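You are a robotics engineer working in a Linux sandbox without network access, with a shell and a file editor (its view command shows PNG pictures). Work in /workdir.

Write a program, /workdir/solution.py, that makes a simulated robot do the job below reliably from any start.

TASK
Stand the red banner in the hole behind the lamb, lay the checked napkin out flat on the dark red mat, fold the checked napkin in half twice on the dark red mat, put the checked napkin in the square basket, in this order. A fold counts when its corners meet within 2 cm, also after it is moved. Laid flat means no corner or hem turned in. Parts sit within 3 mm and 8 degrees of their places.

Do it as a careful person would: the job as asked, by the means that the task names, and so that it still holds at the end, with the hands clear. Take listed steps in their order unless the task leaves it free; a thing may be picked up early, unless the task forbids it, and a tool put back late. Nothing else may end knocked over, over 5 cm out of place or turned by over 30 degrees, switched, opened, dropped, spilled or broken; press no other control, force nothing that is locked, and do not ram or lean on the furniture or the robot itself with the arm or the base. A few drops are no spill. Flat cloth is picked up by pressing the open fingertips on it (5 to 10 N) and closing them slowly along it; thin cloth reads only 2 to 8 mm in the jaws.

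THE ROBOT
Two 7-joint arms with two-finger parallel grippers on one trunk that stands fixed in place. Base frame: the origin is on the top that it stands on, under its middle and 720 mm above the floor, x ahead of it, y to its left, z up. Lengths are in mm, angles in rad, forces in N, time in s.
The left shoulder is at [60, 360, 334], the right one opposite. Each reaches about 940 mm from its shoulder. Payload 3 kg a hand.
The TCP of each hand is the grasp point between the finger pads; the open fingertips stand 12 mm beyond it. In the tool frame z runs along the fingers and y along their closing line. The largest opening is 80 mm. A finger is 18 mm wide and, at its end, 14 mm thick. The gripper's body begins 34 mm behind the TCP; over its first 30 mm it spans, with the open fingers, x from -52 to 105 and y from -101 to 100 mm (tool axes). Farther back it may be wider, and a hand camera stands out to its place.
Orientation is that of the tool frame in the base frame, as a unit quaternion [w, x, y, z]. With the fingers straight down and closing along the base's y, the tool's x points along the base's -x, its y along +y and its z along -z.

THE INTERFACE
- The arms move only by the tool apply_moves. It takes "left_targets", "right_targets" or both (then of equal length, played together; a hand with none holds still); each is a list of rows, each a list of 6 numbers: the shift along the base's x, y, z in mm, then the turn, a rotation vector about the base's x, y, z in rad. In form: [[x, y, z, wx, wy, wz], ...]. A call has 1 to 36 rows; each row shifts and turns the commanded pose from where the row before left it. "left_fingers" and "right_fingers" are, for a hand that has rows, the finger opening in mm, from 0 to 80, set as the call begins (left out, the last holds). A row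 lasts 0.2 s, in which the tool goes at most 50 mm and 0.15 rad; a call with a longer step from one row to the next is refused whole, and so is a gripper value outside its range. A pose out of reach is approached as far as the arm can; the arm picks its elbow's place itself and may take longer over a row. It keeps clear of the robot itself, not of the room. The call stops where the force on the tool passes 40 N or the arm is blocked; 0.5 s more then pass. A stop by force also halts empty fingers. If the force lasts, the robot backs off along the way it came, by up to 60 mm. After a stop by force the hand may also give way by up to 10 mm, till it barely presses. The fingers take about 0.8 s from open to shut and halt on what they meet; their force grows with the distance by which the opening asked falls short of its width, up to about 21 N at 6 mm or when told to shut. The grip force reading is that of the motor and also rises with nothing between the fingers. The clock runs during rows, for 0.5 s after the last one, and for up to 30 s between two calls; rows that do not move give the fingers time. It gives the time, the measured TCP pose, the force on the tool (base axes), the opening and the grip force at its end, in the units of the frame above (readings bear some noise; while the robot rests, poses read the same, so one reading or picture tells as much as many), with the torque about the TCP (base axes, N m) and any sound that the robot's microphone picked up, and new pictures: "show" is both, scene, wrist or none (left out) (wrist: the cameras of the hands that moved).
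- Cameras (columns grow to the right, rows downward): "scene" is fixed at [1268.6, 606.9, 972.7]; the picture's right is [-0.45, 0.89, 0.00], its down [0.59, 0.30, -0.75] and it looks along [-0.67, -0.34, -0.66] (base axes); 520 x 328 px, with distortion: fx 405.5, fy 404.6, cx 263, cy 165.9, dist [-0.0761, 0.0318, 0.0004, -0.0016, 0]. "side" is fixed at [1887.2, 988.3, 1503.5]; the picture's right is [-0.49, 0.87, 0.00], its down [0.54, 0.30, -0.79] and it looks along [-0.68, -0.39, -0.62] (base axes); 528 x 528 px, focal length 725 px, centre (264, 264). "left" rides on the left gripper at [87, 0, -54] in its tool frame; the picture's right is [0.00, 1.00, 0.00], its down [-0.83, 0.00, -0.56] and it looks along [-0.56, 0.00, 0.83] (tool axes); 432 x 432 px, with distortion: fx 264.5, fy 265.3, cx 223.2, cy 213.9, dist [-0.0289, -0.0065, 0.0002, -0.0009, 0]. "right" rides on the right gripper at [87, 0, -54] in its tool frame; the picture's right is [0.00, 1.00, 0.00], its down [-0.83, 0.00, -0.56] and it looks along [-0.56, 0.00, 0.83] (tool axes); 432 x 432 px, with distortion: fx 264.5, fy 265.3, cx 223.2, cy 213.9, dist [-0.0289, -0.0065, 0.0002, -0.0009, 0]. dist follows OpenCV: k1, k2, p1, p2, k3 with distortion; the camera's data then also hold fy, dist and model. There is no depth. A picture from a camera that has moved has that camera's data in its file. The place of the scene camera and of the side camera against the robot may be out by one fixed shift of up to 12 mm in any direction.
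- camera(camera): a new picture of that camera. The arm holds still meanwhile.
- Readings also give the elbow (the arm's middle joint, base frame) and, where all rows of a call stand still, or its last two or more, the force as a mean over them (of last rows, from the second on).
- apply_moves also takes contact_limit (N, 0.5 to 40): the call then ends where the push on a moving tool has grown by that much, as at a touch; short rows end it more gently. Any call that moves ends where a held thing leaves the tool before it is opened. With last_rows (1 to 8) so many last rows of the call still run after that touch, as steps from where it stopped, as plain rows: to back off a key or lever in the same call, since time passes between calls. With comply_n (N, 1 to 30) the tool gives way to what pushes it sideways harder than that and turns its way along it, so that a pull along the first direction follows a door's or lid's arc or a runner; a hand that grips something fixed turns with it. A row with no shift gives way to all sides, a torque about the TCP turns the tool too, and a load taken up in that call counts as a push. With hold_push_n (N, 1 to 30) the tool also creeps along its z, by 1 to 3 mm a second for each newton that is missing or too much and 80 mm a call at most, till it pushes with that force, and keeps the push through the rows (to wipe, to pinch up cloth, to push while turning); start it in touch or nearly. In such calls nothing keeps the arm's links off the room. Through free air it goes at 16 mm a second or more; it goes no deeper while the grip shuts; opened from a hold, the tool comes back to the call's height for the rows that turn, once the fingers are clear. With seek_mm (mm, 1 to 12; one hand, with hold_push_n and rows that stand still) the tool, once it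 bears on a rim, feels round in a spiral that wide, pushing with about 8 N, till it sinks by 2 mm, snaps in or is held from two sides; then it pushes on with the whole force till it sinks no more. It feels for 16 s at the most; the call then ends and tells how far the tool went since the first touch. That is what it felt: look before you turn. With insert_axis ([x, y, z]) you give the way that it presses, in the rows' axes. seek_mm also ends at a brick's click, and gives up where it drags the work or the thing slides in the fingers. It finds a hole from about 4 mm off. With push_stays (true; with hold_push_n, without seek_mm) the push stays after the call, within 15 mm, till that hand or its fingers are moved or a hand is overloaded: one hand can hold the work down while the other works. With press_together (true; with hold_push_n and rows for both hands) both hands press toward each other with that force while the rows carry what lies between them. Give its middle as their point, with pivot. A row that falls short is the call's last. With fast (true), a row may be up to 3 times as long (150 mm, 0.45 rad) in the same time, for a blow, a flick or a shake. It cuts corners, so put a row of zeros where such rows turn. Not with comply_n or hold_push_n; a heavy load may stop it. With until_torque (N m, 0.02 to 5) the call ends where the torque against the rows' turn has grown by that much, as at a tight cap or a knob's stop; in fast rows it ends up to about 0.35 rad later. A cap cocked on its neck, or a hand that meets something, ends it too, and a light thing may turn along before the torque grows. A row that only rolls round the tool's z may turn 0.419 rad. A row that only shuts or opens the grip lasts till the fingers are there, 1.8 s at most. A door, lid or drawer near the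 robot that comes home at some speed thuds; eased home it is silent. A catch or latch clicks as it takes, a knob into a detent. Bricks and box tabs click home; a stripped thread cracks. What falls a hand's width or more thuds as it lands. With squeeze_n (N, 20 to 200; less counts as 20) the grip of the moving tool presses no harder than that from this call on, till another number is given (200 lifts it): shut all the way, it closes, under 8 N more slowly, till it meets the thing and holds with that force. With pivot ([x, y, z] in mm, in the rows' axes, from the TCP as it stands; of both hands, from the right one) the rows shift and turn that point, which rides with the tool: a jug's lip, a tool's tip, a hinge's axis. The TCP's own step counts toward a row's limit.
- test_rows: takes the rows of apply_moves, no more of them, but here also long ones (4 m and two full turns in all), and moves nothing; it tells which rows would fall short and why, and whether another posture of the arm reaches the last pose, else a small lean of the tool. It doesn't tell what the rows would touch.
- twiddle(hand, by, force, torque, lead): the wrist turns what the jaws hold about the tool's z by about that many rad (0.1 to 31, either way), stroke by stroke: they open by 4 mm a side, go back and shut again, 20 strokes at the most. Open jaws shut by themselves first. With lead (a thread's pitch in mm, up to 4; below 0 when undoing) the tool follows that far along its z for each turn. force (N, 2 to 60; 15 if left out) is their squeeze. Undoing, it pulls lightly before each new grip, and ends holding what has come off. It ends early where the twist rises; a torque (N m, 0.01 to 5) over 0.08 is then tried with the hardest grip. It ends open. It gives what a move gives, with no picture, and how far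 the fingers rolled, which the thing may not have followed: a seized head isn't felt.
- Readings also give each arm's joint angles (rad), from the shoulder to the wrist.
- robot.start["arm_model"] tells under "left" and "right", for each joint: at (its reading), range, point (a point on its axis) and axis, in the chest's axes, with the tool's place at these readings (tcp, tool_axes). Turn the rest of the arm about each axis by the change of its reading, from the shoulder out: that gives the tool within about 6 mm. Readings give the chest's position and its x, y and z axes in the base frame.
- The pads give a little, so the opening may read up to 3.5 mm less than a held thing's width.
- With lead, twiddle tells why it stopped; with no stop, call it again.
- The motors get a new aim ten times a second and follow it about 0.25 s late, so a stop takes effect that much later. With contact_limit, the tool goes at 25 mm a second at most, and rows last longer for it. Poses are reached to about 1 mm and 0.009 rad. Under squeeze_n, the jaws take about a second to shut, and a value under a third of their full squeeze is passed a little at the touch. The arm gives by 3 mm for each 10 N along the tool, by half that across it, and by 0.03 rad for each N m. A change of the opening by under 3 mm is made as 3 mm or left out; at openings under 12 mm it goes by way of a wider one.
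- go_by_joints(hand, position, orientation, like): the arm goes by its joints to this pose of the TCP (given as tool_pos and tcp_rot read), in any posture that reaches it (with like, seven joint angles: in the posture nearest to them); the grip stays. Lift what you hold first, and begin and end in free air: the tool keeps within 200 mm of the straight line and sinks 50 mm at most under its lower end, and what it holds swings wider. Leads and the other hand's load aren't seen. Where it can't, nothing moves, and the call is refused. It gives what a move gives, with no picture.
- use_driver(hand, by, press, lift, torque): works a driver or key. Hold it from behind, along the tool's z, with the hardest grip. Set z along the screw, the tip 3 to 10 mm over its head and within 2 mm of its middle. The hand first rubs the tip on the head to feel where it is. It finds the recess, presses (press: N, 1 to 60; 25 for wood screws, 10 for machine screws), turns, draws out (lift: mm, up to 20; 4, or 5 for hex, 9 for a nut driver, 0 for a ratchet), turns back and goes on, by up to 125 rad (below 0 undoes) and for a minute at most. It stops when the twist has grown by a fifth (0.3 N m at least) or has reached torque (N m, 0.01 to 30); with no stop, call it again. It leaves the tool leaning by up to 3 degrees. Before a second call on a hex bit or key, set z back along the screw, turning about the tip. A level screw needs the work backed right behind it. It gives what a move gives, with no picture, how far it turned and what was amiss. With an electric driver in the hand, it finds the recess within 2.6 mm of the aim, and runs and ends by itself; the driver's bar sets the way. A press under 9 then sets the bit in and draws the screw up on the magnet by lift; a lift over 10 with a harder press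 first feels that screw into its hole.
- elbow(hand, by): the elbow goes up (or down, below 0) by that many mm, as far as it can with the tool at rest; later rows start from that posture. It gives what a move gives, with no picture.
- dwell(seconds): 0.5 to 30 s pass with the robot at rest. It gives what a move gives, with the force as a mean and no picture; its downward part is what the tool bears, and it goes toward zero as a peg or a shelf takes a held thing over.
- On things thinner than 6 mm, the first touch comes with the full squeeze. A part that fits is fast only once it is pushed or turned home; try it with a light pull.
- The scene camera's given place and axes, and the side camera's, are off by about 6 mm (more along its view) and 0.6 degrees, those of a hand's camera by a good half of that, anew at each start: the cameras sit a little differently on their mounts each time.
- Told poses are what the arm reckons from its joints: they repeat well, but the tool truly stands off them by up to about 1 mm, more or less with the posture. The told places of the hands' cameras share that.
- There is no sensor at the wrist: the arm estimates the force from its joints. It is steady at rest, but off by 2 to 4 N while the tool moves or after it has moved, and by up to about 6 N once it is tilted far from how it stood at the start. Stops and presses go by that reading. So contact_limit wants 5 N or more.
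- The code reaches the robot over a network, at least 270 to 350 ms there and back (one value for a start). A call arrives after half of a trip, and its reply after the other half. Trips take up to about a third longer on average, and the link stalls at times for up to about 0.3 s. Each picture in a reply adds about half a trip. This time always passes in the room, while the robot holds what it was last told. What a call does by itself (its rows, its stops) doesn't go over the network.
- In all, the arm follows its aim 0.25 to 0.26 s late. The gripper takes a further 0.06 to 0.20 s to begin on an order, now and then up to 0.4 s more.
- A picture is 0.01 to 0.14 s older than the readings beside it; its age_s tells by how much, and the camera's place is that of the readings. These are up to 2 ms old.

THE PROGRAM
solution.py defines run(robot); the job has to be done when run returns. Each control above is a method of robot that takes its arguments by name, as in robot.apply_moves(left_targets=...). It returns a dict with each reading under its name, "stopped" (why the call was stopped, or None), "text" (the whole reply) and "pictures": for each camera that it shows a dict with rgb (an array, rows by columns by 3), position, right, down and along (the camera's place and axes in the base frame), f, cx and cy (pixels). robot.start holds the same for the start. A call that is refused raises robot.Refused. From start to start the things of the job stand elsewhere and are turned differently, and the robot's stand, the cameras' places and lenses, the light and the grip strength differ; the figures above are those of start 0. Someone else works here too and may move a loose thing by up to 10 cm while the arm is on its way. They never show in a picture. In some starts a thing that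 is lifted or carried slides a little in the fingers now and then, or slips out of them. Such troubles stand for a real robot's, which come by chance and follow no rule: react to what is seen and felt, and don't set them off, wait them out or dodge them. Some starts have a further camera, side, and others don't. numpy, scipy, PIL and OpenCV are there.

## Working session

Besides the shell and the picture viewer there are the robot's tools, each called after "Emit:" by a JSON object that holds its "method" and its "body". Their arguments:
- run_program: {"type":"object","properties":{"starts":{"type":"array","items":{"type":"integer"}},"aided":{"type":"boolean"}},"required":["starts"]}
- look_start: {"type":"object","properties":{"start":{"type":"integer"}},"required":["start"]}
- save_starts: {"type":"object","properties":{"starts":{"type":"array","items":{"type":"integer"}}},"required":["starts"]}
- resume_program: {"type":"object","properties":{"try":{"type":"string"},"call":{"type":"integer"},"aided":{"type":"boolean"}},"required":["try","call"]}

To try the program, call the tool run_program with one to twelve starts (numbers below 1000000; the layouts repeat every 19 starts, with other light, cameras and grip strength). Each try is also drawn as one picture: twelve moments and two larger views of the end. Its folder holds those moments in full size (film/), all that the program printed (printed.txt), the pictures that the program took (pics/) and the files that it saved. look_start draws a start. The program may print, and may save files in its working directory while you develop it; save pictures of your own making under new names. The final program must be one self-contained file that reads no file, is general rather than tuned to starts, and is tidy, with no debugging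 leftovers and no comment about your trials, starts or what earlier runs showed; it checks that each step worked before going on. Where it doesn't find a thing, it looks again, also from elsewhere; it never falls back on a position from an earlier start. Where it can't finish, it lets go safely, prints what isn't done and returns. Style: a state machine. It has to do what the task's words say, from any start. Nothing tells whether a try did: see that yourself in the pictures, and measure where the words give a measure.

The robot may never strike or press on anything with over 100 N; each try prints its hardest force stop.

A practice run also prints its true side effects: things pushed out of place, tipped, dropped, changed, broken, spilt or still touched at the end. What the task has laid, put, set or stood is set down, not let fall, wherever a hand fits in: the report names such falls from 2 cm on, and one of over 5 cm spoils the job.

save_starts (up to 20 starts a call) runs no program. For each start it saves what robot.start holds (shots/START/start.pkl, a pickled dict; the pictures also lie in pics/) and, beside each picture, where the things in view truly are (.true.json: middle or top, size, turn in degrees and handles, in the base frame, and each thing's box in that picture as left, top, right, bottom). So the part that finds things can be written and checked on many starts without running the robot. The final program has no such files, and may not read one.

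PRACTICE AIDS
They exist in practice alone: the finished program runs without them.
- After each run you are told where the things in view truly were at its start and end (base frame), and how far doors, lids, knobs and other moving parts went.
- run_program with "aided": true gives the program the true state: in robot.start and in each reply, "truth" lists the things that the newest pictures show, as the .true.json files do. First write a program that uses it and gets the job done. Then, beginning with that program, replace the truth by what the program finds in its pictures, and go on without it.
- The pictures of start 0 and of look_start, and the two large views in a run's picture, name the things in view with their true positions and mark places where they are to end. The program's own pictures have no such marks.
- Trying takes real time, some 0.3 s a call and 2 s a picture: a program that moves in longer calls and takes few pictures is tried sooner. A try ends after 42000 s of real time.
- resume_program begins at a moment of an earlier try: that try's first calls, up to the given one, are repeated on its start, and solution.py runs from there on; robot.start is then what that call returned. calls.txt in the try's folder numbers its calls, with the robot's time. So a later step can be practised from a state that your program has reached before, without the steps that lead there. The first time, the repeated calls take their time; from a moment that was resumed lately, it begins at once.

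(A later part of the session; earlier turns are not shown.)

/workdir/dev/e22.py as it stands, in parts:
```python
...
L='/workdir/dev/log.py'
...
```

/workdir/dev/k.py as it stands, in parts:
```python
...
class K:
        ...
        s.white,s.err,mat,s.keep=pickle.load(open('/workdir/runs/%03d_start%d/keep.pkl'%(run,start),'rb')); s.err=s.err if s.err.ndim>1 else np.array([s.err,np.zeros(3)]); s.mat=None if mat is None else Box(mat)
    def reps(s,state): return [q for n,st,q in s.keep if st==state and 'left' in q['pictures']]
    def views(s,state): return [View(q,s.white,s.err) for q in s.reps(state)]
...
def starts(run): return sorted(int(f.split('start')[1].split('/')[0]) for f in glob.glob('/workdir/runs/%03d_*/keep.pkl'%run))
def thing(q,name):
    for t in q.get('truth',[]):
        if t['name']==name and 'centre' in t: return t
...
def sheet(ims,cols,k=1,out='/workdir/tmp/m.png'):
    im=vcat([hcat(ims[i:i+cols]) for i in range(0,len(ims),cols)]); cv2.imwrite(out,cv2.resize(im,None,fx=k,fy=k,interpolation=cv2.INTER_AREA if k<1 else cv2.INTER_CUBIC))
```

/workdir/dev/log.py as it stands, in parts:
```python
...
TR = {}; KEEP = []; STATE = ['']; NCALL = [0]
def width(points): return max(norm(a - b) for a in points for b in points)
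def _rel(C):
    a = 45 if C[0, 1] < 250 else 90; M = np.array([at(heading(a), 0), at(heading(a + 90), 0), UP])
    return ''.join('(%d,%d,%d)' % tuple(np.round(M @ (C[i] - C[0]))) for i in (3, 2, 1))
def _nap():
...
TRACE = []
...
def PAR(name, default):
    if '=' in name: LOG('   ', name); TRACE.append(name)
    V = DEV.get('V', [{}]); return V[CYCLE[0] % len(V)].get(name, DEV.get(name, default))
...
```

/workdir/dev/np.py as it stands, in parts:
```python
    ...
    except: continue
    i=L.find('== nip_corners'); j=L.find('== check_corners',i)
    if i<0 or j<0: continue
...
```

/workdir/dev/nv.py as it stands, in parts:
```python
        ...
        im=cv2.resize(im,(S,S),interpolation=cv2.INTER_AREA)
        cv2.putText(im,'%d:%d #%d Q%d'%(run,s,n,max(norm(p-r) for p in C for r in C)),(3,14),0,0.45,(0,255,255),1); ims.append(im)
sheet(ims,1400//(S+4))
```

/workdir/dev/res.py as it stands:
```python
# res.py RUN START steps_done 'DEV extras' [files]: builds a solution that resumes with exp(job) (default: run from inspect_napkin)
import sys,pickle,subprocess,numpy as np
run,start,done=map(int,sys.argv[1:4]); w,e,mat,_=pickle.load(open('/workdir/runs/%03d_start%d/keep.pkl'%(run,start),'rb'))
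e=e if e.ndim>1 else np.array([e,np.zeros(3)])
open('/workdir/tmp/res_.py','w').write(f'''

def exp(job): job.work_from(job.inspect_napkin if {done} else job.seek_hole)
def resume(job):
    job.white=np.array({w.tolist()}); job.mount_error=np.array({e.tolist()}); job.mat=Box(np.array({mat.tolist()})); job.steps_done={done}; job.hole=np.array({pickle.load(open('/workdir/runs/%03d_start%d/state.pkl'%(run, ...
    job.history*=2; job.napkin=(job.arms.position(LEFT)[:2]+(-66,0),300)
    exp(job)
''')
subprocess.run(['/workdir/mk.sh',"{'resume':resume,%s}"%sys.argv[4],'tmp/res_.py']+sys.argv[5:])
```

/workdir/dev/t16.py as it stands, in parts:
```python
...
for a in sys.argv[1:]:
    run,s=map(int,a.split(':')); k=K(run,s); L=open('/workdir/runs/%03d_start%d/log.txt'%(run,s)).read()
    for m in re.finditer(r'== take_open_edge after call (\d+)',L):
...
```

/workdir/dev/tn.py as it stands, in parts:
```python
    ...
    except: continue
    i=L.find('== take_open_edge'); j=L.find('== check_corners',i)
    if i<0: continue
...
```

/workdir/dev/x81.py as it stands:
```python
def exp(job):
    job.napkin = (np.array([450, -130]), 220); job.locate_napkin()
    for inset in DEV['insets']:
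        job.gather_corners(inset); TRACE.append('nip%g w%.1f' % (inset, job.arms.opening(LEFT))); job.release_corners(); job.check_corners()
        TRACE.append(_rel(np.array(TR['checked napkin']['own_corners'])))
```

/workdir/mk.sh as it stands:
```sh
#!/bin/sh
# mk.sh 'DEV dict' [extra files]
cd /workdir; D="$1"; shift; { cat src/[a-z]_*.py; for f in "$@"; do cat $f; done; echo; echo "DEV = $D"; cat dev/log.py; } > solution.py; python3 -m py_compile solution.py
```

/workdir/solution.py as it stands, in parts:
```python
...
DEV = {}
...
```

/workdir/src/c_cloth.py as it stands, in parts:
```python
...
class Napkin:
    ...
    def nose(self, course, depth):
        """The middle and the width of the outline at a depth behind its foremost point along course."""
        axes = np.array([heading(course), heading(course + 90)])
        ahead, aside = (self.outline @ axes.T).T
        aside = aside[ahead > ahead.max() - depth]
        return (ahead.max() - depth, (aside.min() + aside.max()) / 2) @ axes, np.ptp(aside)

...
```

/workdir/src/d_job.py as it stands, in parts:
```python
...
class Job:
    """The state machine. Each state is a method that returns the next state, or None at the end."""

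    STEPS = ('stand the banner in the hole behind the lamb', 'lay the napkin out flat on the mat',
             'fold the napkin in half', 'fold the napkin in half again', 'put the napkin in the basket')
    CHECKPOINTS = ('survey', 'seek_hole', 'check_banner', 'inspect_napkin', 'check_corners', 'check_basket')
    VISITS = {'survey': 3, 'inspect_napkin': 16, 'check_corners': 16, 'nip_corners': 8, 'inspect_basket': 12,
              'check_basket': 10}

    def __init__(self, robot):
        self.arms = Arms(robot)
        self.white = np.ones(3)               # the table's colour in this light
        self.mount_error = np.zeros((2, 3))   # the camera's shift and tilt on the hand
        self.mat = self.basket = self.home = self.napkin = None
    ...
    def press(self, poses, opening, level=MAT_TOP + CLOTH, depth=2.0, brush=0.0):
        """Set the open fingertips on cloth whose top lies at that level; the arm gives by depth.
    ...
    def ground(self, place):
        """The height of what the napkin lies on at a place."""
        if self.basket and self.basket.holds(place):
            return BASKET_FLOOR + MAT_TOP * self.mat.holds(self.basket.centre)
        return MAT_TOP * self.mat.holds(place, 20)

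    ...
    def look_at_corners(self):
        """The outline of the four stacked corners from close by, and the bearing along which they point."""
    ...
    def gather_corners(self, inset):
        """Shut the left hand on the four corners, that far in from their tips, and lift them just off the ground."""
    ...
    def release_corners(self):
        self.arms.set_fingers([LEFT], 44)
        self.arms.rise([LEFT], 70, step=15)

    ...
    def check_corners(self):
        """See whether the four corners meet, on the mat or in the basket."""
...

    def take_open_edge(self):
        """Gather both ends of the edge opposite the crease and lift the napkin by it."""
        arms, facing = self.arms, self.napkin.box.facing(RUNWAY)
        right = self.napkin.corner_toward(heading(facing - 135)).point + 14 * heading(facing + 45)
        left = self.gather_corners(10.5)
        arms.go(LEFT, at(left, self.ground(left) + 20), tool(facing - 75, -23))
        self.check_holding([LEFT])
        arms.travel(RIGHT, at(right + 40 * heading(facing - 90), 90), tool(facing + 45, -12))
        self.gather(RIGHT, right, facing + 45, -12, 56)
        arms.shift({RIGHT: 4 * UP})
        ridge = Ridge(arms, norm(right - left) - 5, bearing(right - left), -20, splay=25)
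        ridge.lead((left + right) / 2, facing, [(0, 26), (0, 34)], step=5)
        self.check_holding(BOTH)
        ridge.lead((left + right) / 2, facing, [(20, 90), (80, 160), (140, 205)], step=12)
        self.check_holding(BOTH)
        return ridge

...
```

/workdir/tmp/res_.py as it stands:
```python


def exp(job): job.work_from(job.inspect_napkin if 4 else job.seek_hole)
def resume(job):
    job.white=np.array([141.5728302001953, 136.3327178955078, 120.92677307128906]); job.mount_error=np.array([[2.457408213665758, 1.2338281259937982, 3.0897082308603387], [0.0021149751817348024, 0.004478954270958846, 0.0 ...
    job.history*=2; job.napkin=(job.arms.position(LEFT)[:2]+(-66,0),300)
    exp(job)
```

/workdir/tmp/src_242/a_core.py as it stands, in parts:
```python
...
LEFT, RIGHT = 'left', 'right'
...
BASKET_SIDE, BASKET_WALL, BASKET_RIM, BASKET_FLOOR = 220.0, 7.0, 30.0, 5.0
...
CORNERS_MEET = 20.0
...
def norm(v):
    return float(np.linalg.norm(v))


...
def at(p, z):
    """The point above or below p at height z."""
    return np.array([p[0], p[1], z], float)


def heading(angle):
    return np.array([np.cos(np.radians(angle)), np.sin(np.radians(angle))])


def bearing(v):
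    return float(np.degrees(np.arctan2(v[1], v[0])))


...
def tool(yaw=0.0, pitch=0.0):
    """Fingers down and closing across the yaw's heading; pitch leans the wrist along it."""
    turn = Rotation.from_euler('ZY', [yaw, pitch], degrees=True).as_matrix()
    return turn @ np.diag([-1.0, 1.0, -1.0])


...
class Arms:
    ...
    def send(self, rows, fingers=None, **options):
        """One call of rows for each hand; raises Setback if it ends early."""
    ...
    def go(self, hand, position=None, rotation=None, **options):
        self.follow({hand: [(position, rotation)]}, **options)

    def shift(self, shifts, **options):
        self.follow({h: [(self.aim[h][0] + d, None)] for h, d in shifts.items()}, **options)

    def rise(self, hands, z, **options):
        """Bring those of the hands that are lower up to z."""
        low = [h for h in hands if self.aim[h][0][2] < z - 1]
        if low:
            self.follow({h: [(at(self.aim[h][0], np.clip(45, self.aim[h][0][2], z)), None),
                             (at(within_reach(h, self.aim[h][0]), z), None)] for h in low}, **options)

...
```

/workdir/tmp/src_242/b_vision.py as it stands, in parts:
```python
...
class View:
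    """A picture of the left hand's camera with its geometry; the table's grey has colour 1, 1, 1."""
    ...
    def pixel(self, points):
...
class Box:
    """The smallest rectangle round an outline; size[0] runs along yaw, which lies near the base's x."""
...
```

```bash
cd /workdir && cat > dev/rv.py <<'EOF'
# rv.py RUN:starts : raw close pictures in the basket with true corners
from k import *
ims=[]
for a in sys.argv[1:]:
  a=a.split(':'); run=int(a[0])
  for s in (map(int,a[1].split(',')) if len(a)>1 else starts(run)):
    k=K(run,s); n0=[n for n,st,q in k.keep if st=='take_open_edge'][0]
    sel=[(n,q) for n,st,q in k.keep if n>n0 and st=='check_corners'][:2]
    for (n,q),h in zip(sel,(50,100)):
        v=View(q,k.white,k.err); C=np.array(thing(q,'checked napkin')['own_corners'])
        c=v.pixel(C.mean(0)+(15,0,0)); im=q['pictures']['left']['rgb'][...,::-1]; z=170/h
        M=np.array([[z,0,170-z*c[0]],[0,z,170-z*c[1]]]); im=cv2.warpAffine(im,M,(340,340),flags=cv2.INTER_CUBIC)
        for p,col in zip(C,((0,255,0),(0,0,255),(0,255,255),(255,255,0))): cv2.circle(im,tuple((M@np.r_[v.pixel(p),1]).astype(int).tolist()),3,col,-1)
        cv2.putText(im,'%d:%d #%d Q%d'%(run,s,n,max(norm(p-r) for p in C for r in C)),(3,14),0,0.45,(0,255,255),1); ims.append(im)
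sheet(ims,4)
EOF
cd dev && python3 rv.py 242:467,471,468,475,473,472
```

```text
(no output)
```

View /workdir/tmp/m.png

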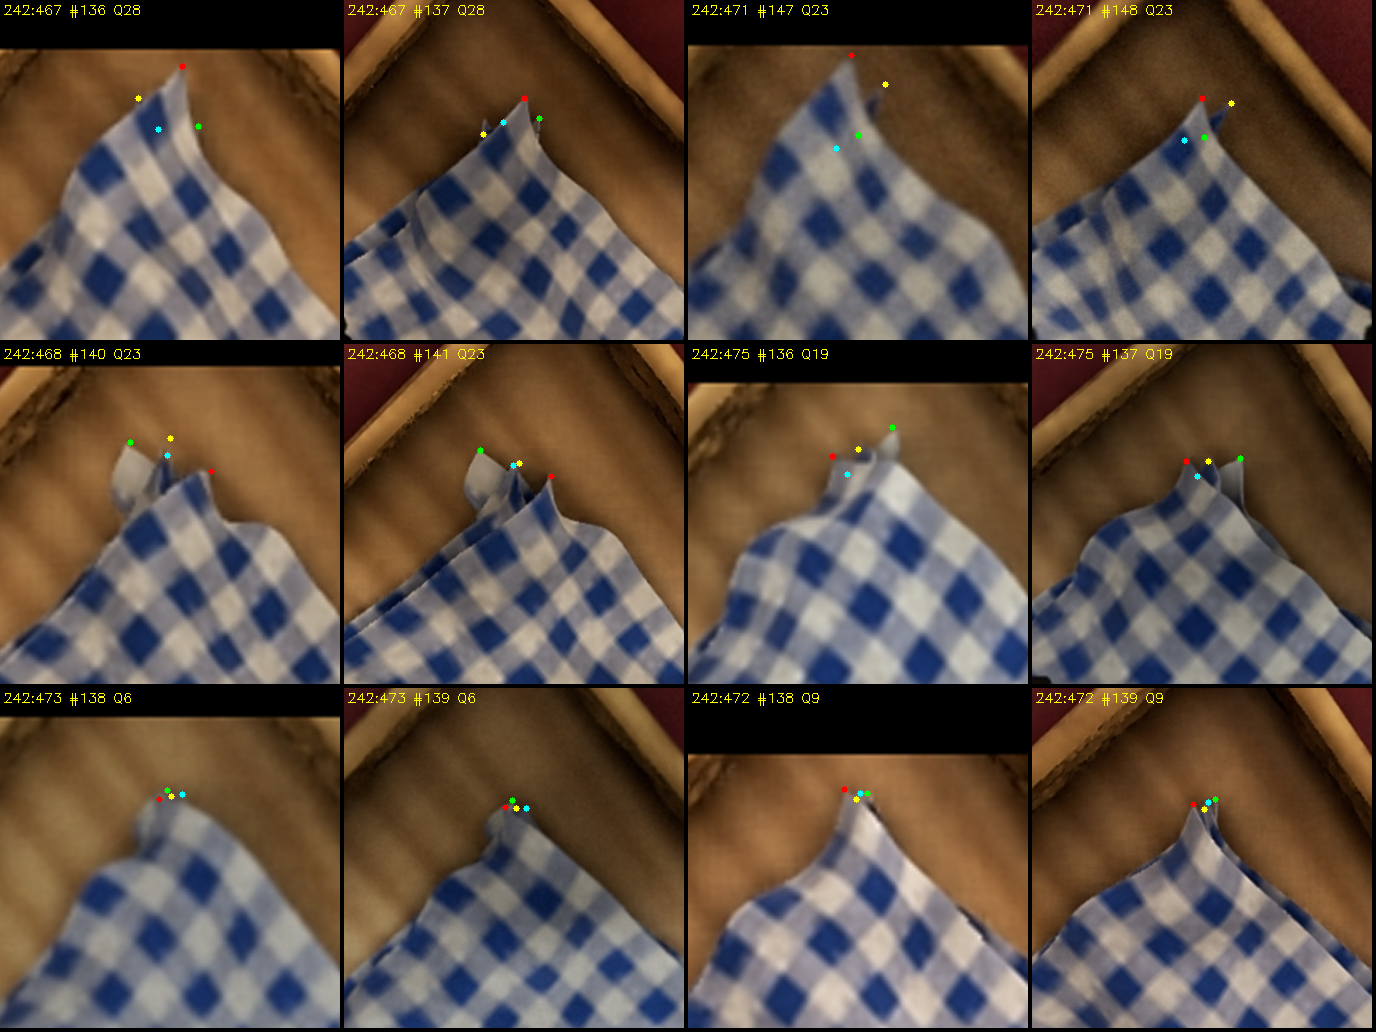

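```bash
cd /workdir && cat > dev/az.py <<'EOF'
# corners after the lay: (forward along the nose, aside, height over the floor), from the left hand's release place
from k import *
import re
R=[]
for run in map(int,sys.argv[2:]):
  for s in starts(run):
    k=K(run,s); L=open('/workdir/runs/%03d_start%d/log.txt'%(run,s)).read()
    n0=[n for n,st,q in k.keep if st=='take_open_edge']
    if not n0: continue
    i=L.find('== take_open_edge'); j=L.find('== check_corners',i)
    c=re.findall(r'l (\[[^\]]*\]) F\[[^\]]*\] w([\d.]+)',L[i:j]); p=np.array(eval(c[-1][0])); g=np.array(eval(c[3][0]))
    B=np.array(thing([q for n,st,q in k.keep if n==n0[0]][0],'checked napkin')['own_corners'])
    q=[q for n,st,q in k.keep if n>n0[0] and st=='check_corners'][0]; t=thing(q,'checked napkin'); C=np.array(t['own_corners'])
    f=lambda C,p,z:''.join('(%d,%d,%d)'%(p[0]-C[i,0],C[i,1]-p[1],C[i,2]-z) for i in (0,3,2,1))
    R.append((round(max(norm(a-b) for a in C for b in C)),'%d:%d'%(run,s),f(B,g,5),'w'+c[3][1],f(C,p,10),'top%d'%t['top_z']))
for r in sorted(R):
    if eval(sys.argv[1]): print(*r)
EOF
cd dev && python3 az.py True 222 233 242; grep -n 'facing - 45' ../tmp/src_*/d_job.py | cut -c1-150
```

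```text
7 242:473 (11,3,0)(11,1,1)(10,0,2)(9,-2,2) w2.9 (10,-2,4)(8,1,7)(8,-1,6)(8,-4,4) top33
8 222:434 (10,4,0)(10,1,2)(9,0,3)(9,0,9) w2.7 (10,4,5)(12,1,3)(11,1,5)(14,-2,4) top39
9 222:433 (11,8,7)(12,3,2)(10,0,10)(9,3,12) w2.5 (14,3,5)(15,0,2)(13,-2,3)(12,-6,5) top37
9 242:472 (10,4,0)(12,0,5)(9,-1,5)(9,-2,5) w2.8 (14,0,0)(13,-2,2)(11,-3,4)(12,-6,7) top31
11 222:430 (9,0,7)(10,0,7)(6,-4,3)(5,-4,4) w2.7 (8,7,1)(9,0,2)(7,-2,1)(9,-3,1) top35
11 222:443 (13,7,0)(8,0,2)(10,0,5)(10,-1,5) w2.7 (12,2,13)(10,-3,4)(12,-4,8)(13,-5,8) top45
12 222:429 (11,6,0)(12,0,3)(8,-3,9)(9,0,14) w2.9 (12,-2,7)(11,-7,3)(8,-1,13)(10,3,9) top36
12 222:446 (11,5,3)(9,0,4)(6,-1,4)(8,-1,5) w2.8 (10,6,15)(9,-1,7)(8,-2,8)(12,0,12) top34
12 233:453 (8,8,0)(13,0,2)(8,-3,5)(7,-4,6) w2.5 (10,0,0)(15,-4,2)(11,-5,8)(12,-9,7) top36
12 233:465 (12,5,6)(12,-1,6)(9,1,7)(10,-1,7) w2.7 (13,4,2)(12,2,4)(10,2,7)(19,0,11) top36
12 242:466 (11,4,0)(10,-1,1)(11,0,2)(12,0,5) w3.1 (14,2,0)(11,-5,2)(14,-6,1)(18,-3,10) top34
13 233:447 (12,9,10)(8,3,4)(8,2,4)(9,0,4) w2.7 (17,2,12)(12,-2,5)(13,-2,7)(14,-6,3) top32
13 233:449 (8,5,0)(11,-2,0)(9,-2,8)(7,-4,10) w2.6 (6,-3,0)(8,-7,0)(9,-2,12)(7,-8,11) top35
13 233:457 (10,6,0)(11,2,1)(5,-4,1)(5,3,3) w3.4 (6,-1,6)(8,-3,0)(7,-2,11)(12,4,10) top34
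13 233:458 (14,14,7)(13,4,4)(7,-7,0)(7,-6,4) w2.5 (12,9,0)(15,1,7)(9,-1,3)(11,-3,2) top37
13 233:462 (5,2,0)(6,0,0)(12,0,1)(9,6,5) w2.7 (9,1,4)(10,-1,1)(15,0,2)(5,9,1) top43
13 242:474 (10,10,9)(7,4,2)(13,3,0)(11,0,9) w2.6 (11,0,9)(3,-6,2)(13,-2,1)(7,-10,6) top35
14 222:428 (10,4,8)(11,-1,1)(7,-1,3)(8,0,5) w2.9 (13,8,10)(14,0,1)(10,-3,3)(13,-4,5) top36
14 242:484 (12,5,8)(13,1,6)(3,-7,0)(8,-3,4) w2.5 (15,6,4)(14,1,3)(8,-5,1)(13,-6,4) top36
15 222:436 (13,5,10)(10,-1,1)(10,-2,2)(10,-1,4) w3.1 (17,-1,13)(10,-7,3)(10,-5,6)(14,-12,4) top41
15 242:470 (11,5,5)(12,-1,1)(9,-2,3)(9,-2,8) w3.1 (11,1,11)(14,-3,0)(12,-5,2)(11,-11,4) top40
16 233:448 (10,-4,0)(5,-7,0)(12,-2,6)(9,2,4) w2.2 (11,9,4)(8,-1,1)(11,-1,15)(9,7,8) top39
16 242:469 (11,8,5)(2,-10,0)(4,-8,1)(2,-10,2) w4.0 (9,13,3)(2,0,2)(3,0,6)(6,-1,4) top37
17 222:437 (10,5,0)(11,0,2)(7,-3,13)(10,-1,15) w2.9 (11,4,0)(11,-3,0)(8,-6,13)(12,3,9) top32
17 233:450 (15,11,11)(12,3,3)(10,2,4)(7,0,6) w2.9 (18,6,13)(13,-1,5)(14,-2,5)(12,-5,2) top40
17 233:451 (12,4,8)(5,-5,0)(14,0,5)(8,1,12) w2.6 (11,-1,6)(4,-10,0)(18,-1,5)(10,-8,8) top40
17 233:461 (10,3,4)(11,-3,0)(12,-5,8)(10,5,4) w2.9 (10,6,8)(10,0,0)(12,0,10)(3,10,1) top47
17 242:481 (13,6,8)(11,4,4)(5,-1,0)(7,1,3) w2.8 (15,6,7)(16,-2,2)(10,-7,3)(11,-9,2) top36
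19 222:431 (0,5,0)(-2,-4,0)(6,-1,5)(10,-1,12) w2.7 (4,-2,0)(2,-6,0)(14,5,4)(18,3,1) top42
19 242:475 (12,8,0)(7,0,0)(8,0,1)(5,-2,4) w2.5 (12,4,11)(5,-7,0)(10,-4,3)(9,-11,1) top41
23 242:468 (13,3,0)(8,-2,1)(14,-2,8)(12,4,7) w2.2 (13,-20,0)(9,-10,3)(10,-9,11)(6,1,0) top35
23 242:471 (6,7,5)(3,-5,0)(14,3,8)(9,9,7) w2.6 (11,2,5)(9,-3,2)(22,9,8)(24,0,19) top42
24 222:435 (6,12,5)(6,6,0)(12,5,1)(9,3,23) w2.8 (8,-1,7)(7,-5,0)(10,-4,0)(16,-8,22) top42
28 242:467 (10,6,0)(6,-2,1)(10,1,10)(7,4,10) w2.6 (10,10,0)(9,-1,1)(8,-6,23)(17,5,18) top39
31 222:432 (10,5,0)(11,2,1)(8,-1,11)(7,2,12) w2.5 (10,3,0)(10,-7,0)(7,0,22)(15,6,27) top43
101 233:452 (6,-3,0)(3,-4,1)(12,-5,1)(8,0,7) w2.5 (-32,82,0)(-35,-9,0)(16,-5,0)(7,3,2) top52
../tmp/src_167/d_job.py:599:        arms.go(LEFT, at(arms.aim[LEFT][0], 23), tool(facing - 45, 5))
../tmp/src_170/d_job.py:610:        arms.go(LEFT, at(arms.aim[LEFT][0], 23), tool(facing - 45, 5))
../tmp/src_174/d_job.py:616:        arms.go(LEFT, at(arms.aim[LEFT][0], floor + 16), tool(facing - 45, 5))
../tmp/src_179/d_job.py:620:        arms.go(LEFT, at(arms.aim[LEFT][0], floor + 16), tool(facing - 45, 5))
../tmp/src_180/d_job.py:620:        arms.go(LEFT, at(arms.aim[LEFT][0], floor + 16), tool(facing - 45, 5))
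../tmp/src_181_tow/d_job.py:594:        right = self.napkin.corner_toward(heading(facing - 45)).point + 14 * heading(facing + 135)
../tmp/src_208/d_job.py:620:        arms.go(LEFT, at(arms.aim[LEFT][0], floor + 17), tool(facing - 45, 25))
../tmp/src_218/d_job.py:623:        arms.go(LEFT, at(arms.aim[LEFT][0], floor + 17), tool(facing - 45, 25))
../tmp/src_222/d_job.py:621:        arms.go(LEFT, at(arms.aim[LEFT][0], floor + 17), tool(facing - 45, 25))
../tmp/src_223/d_job.py:620:        arms.go(LEFT, at(arms.aim[LEFT][0], floor + 17), tool(facing - 45, 25))
../tmp/src_233/d_job.py:635:        arms.go(LEFT, at(arms.aim[LEFT][0], floor + 17), tool(facing - 45, 25))
../tmp/src_242/d_job.py:638:        arms.go(LEFT, at(arms.aim[LEFT][0], floor + 17), tool(facing - 45, 25))
```

```bash
cd /workdir && cat > dev/x82.py <<'EOF'

def show(job, tag):
    job.check_corners(); TRACE.clear()
    t = TR['checked napkin']; C = np.array(t['own_corners']); p = C[:, :2].mean(0); z = job.ground(p) + 1
    print(tag, 'Q%d g%d' % (width(C), job.gap), ''.join('(%d,%d,%d)' % (p[0] - C[i, 0], C[i, 1] - p[1], C[i, 2] - z) for i in (0, 3, 2, 1)), 'top%d' % t['top_z'])
def nip(job, inset):
    job.gather_corners(inset); job.release_corners()
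def pat(job, inset, high, opening=0, drag=0):
    close, course = job.look_at_corners(); arms = job.arms
    middle, _ = close.nose(course, 14); place = middle + (14 - inset) * heading(course)
    job.press({LEFT: (place, tool(course + 180, 5))}, opening, job.ground(place) + high, 0)
    if drag: arms.shift({LEFT: at(drag * heading(course), 0)}, step=2)
    arms.rise([LEFT], 70, step=15)
def bow(job, inset, pitch, pull=0):
    place = job.gather_corners(inset); arms = job.arms; yaw = bearing(arms.aim[LEFT][1][:, 1]) - 90
    arms.go(LEFT, at(place - pull * heading(yaw), job.ground(place) + 15.5), tool(yaw, pitch), step=3)
    job.release_corners()
def exp(job):
    job.napkin = (np.array(PAR('near', (590, 25))), 220); job.arms.send({LEFT: [np.zeros(6)]}, show='both')
    t = TR['square basket']; job.basket = Box(np.array(t['centre'][:2]) + BASKET_SIDE / np.sqrt(2) * heading(t['yaw'] + np.arange(45, 360, 90)).T)
    job.napkin = (np.array(TR['checked napkin']['centre'][:2]), 220)
    show(job, 'start')
    for op in DEV['ops']: globals()[op[0]](job, *op[1:]); show(job, op)
EOF
python3 dev/res.py 242 467 4 "'ops':[('nip',5),('pat',8,6),('nip',5)]" dev/x82.py
```

```text
(no output)
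```

Emit:
{"method": "resume_program", "body": {"try": "242_start467", "call": 137, "aided": true}}

```text
start 467: the program ran to its end; ended at 497 s after 27 calls; force stops 0; side effects: napkin basket was pushed out of place; picture: runs/243_start467/film.png
truly, at the start (base frame, mm): plaster lamb middle [214.0, 226.0, 40.0], turned 154.0 degrees; easter banner middle [355.0, 222.0, 73.0], turned -94.0 degrees; checked napkin middle [599.0, 322.0, 11.0], its own corners [[504.0, 440.0, 1.0], [507.0, 224.0, 1.0], [690.0, 192.0, 1.0], [683.0, 427.0, 1.0]], 48% lying open; dark red mat top [414.0, -150.0, 4.0], turned -90.0 degrees; square basket top [361.0, 413.0, 5.0], turned -90.0 degrees; square basket middle [361.0, 413.0, 15.0], turned -90.0 degrees; dark red mat middle [414.0, -150.0, 2.0], turned -90.0 degrees; banner block middle [357.0, 249.0, 12.0], turned -94.0 degrees; white egg middle [546.0, 742.0, 71.0], turned 0.0 degrees; white egg middle [494.0, 794.0, 71.0], turned 0.0 degrees; dye bowl middle [290.0, 750.0, 80.0], turned 0.0 degrees
truly, at the end (base frame, mm): plaster lamb middle [214.0, 226.0, 40.0], turned 154.0 degrees; easter banner middle [275.0, 188.0, 71.0], turned -42.0 degrees; checked napkin middle [594.0, 27.0, 16.0], its own corners [[505.0, 27.0, 10.0], [494.0, 36.0, 19.0], [497.0, 29.0, 31.0], [504.0, 21.0, 10.0]], 26% lying open; dark red mat top [414.0, -150.0, 4.0], turned -90.0 degrees; square basket top [611.0, 29.0, 9.0], turned -135.0 degrees; square basket middle [611.0, 29.0, 19.0], turned -135.0 degrees; dark red mat middle [414.0, -150.0, 2.0], turned -90.0 degrees; banner block middle [357.0, 249.0, 12.0], turned -94.0 degrees; small t-shirt middle [369.0, -584.0, 52.0], its own corners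 (two of the hem, then the upper outer ends) [[479.0, -559.0, 55.0], [476.0, -634.0, 49.0], [397.0, -651.0, 51.0], [400.0, -521.0, 52.0]], the middle of its top edge [480.0, -582.0, 51.0], 29% lying open; folded t-shirt middle [376.0, -582.0, 31.0], turned -89.0 degrees; folded t-shirt middle [387.0, -589.0, 10.0], turned -91.0 degrees
start Q28 g6 (-1,8,0)(-2,-3,1)(-3,-8,23)(6,3,18) top39
('nip', 5) Q26 g4 (-1,5,0)(-2,-3,1)(-3,-5,24)(7,3,20) top39
('pat', 8, 6) Q19 g13 (-3,5,0)(-4,-5,0)(1,-6,14)(5,5,9) top38
('nip', 5) Q23 g7 (-5,-1,0)(-4,-7,0)(3,0,21)(6,7,9) top37
t=497 real 86
```

```bash
cd /workdir && python3 dev/res.py 242 467 4 "'ops':[('pat',5,3.5),('pat',25,5,0,22)]" dev/x82.py
```

```text
(no output)
```

Emit:
{"method": "resume_program", "body": {"try": "242_start467", "call": 137, "aided": true}}

```text
start 467: the program ran to its end; ended at 471 s after 16 calls; force stops 0; side effects: napkin basket was pushed out of place; picture: runs/244_start467/film.png
truly, at the start (base frame, mm): plaster lamb middle [214.0, 226.0, 40.0], turned 154.0 degrees; easter banner middle [355.0, 222.0, 73.0], turned -94.0 degrees; checked napkin middle [599.0, 322.0, 11.0], its own corners [[504.0, 440.0, 1.0], [507.0, 224.0, 1.0], [690.0, 192.0, 1.0], [683.0, 427.0, 1.0]], 48% lying open; dark red mat top [414.0, -150.0, 4.0], turned -90.0 degrees; square basket top [361.0, 413.0, 5.0], turned -90.0 degrees; square basket middle [361.0, 413.0, 15.0], turned -90.0 degrees; dark red mat middle [414.0, -150.0, 2.0], turned -90.0 degrees; banner block middle [357.0, 249.0, 12.0], turned -94.0 degrees; white egg middle [546.0, 742.0, 71.0], turned 0.0 degrees; white egg middle [494.0, 794.0, 71.0], turned 0.0 degrees; dye bowl middle [290.0, 750.0, 80.0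], turned 0.0 degrees
truly, at the end (base frame, mm): plaster lamb middle [214.0, 226.0, 40.0], turned 154.0 degrees; easter banner middle [275.0, 188.0, 71.0], turned -42.0 degrees; checked napkin middle [598.0, 29.0, 16.0], its own corners [[507.0, 40.0, 10.0], [493.0, 38.0, 16.0], [500.0, 25.0, 15.0], [508.0, 28.0, 10.0]], 27% lying open; dark red mat top [414.0, -150.0, 4.0], turned -90.0 degrees; square basket top [612.0, 28.0, 9.0], turned -135.0 degrees; square basket middle [612.0, 28.0, 19.0], turned -135.0 degrees; dark red mat middle [414.0, -150.0, 2.0], turned -90.0 degrees; banner block middle [357.0, 249.0, 12.0], turned -94.0 degrees; small t-shirt middle [369.0, -584.0, 52.0], its own corners (two of the hem, then the upper outer ends) [[479.0, -559.0, 55.0], [476.0, -634.0, 49.0], [397.0, -651.0, 51.0], [400.0, -521.0, 52.0]], the middle of its top edge [480.0, -582.0, 51.0], 29% lying open; folded t-shirt middle [376.0, -582.0, 31.0], turned -89.0 degrees; folded t-shirt middle [387.0, -589.0, 10.0], turned -91.0 degrees
start Q28 g6 (-1,8,0)(-2,-3,1)(-3,-8,23)(6,3,18) top39
('pat', 5, 3.5) Q17 g15 (-2,6,0)(-3,-4,0)(2,-6,11)(4,4,8) top38
('pat', 25, 5, 0, 22) Q19 g16 (-5,7,0)(-6,-4,0)(2,-7,5)(9,5,6) top38
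t=471 real 49
```

```bash
cd /workdir && grep '#' runs/244_start467/log.txt | sed -n '5,7p' | cut -c1-80; cat > dev/x83.py <<'EOF'

def _nipc(self):
    self.gather_corners(9); self.release_corners(); show(self, 'M nip')
    pat(self, 5, 3.5); show(self, 'M pat')
    if self.gap > 15: nip(self, np.interp(self.gap, (15, CORNERS_MEET), (5, 12))); show(self, 'M nip2'); pat(self, 5, 3.5); show(self, 'M pat2')
    return self.inspect_basket
_nipc.__name__ = 'nip_corners'; Job.nip_corners = _nipc
_lay0 = Job.lay_in_basket
def _lay(self):
    _lay0(self); show(self, 'B lay'); pat(self, 5, 3.5); show(self, 'B pat')
    if self.gap > 9: nip(self, np.interp(self.gap, (15, CORNERS_MEET), (5, 12))); show(self, 'B nip2'); pat(self, 5, 3.5); show(self, 'B pat2')
    return self.inspect_basket
_lay.__name__ = 'lay_in_basket'; Job.lay_in_basket = _lay
EOF
./mk.sh "{}" dev/x82.py dev/x83.py
```

```text
  #5 t443 l [510.2, 30.9, 58.5] F[0, -2, 0] w0.0 j-0.4 
  #6 t446 l [511.5, 30.4, 25.3] F[0, -2, 0] w0.0 j-0.4 
  #7 t448 l [511.7, 31.2, 68.6] F[0, -1, -1] w0.0 j-0.5 
```

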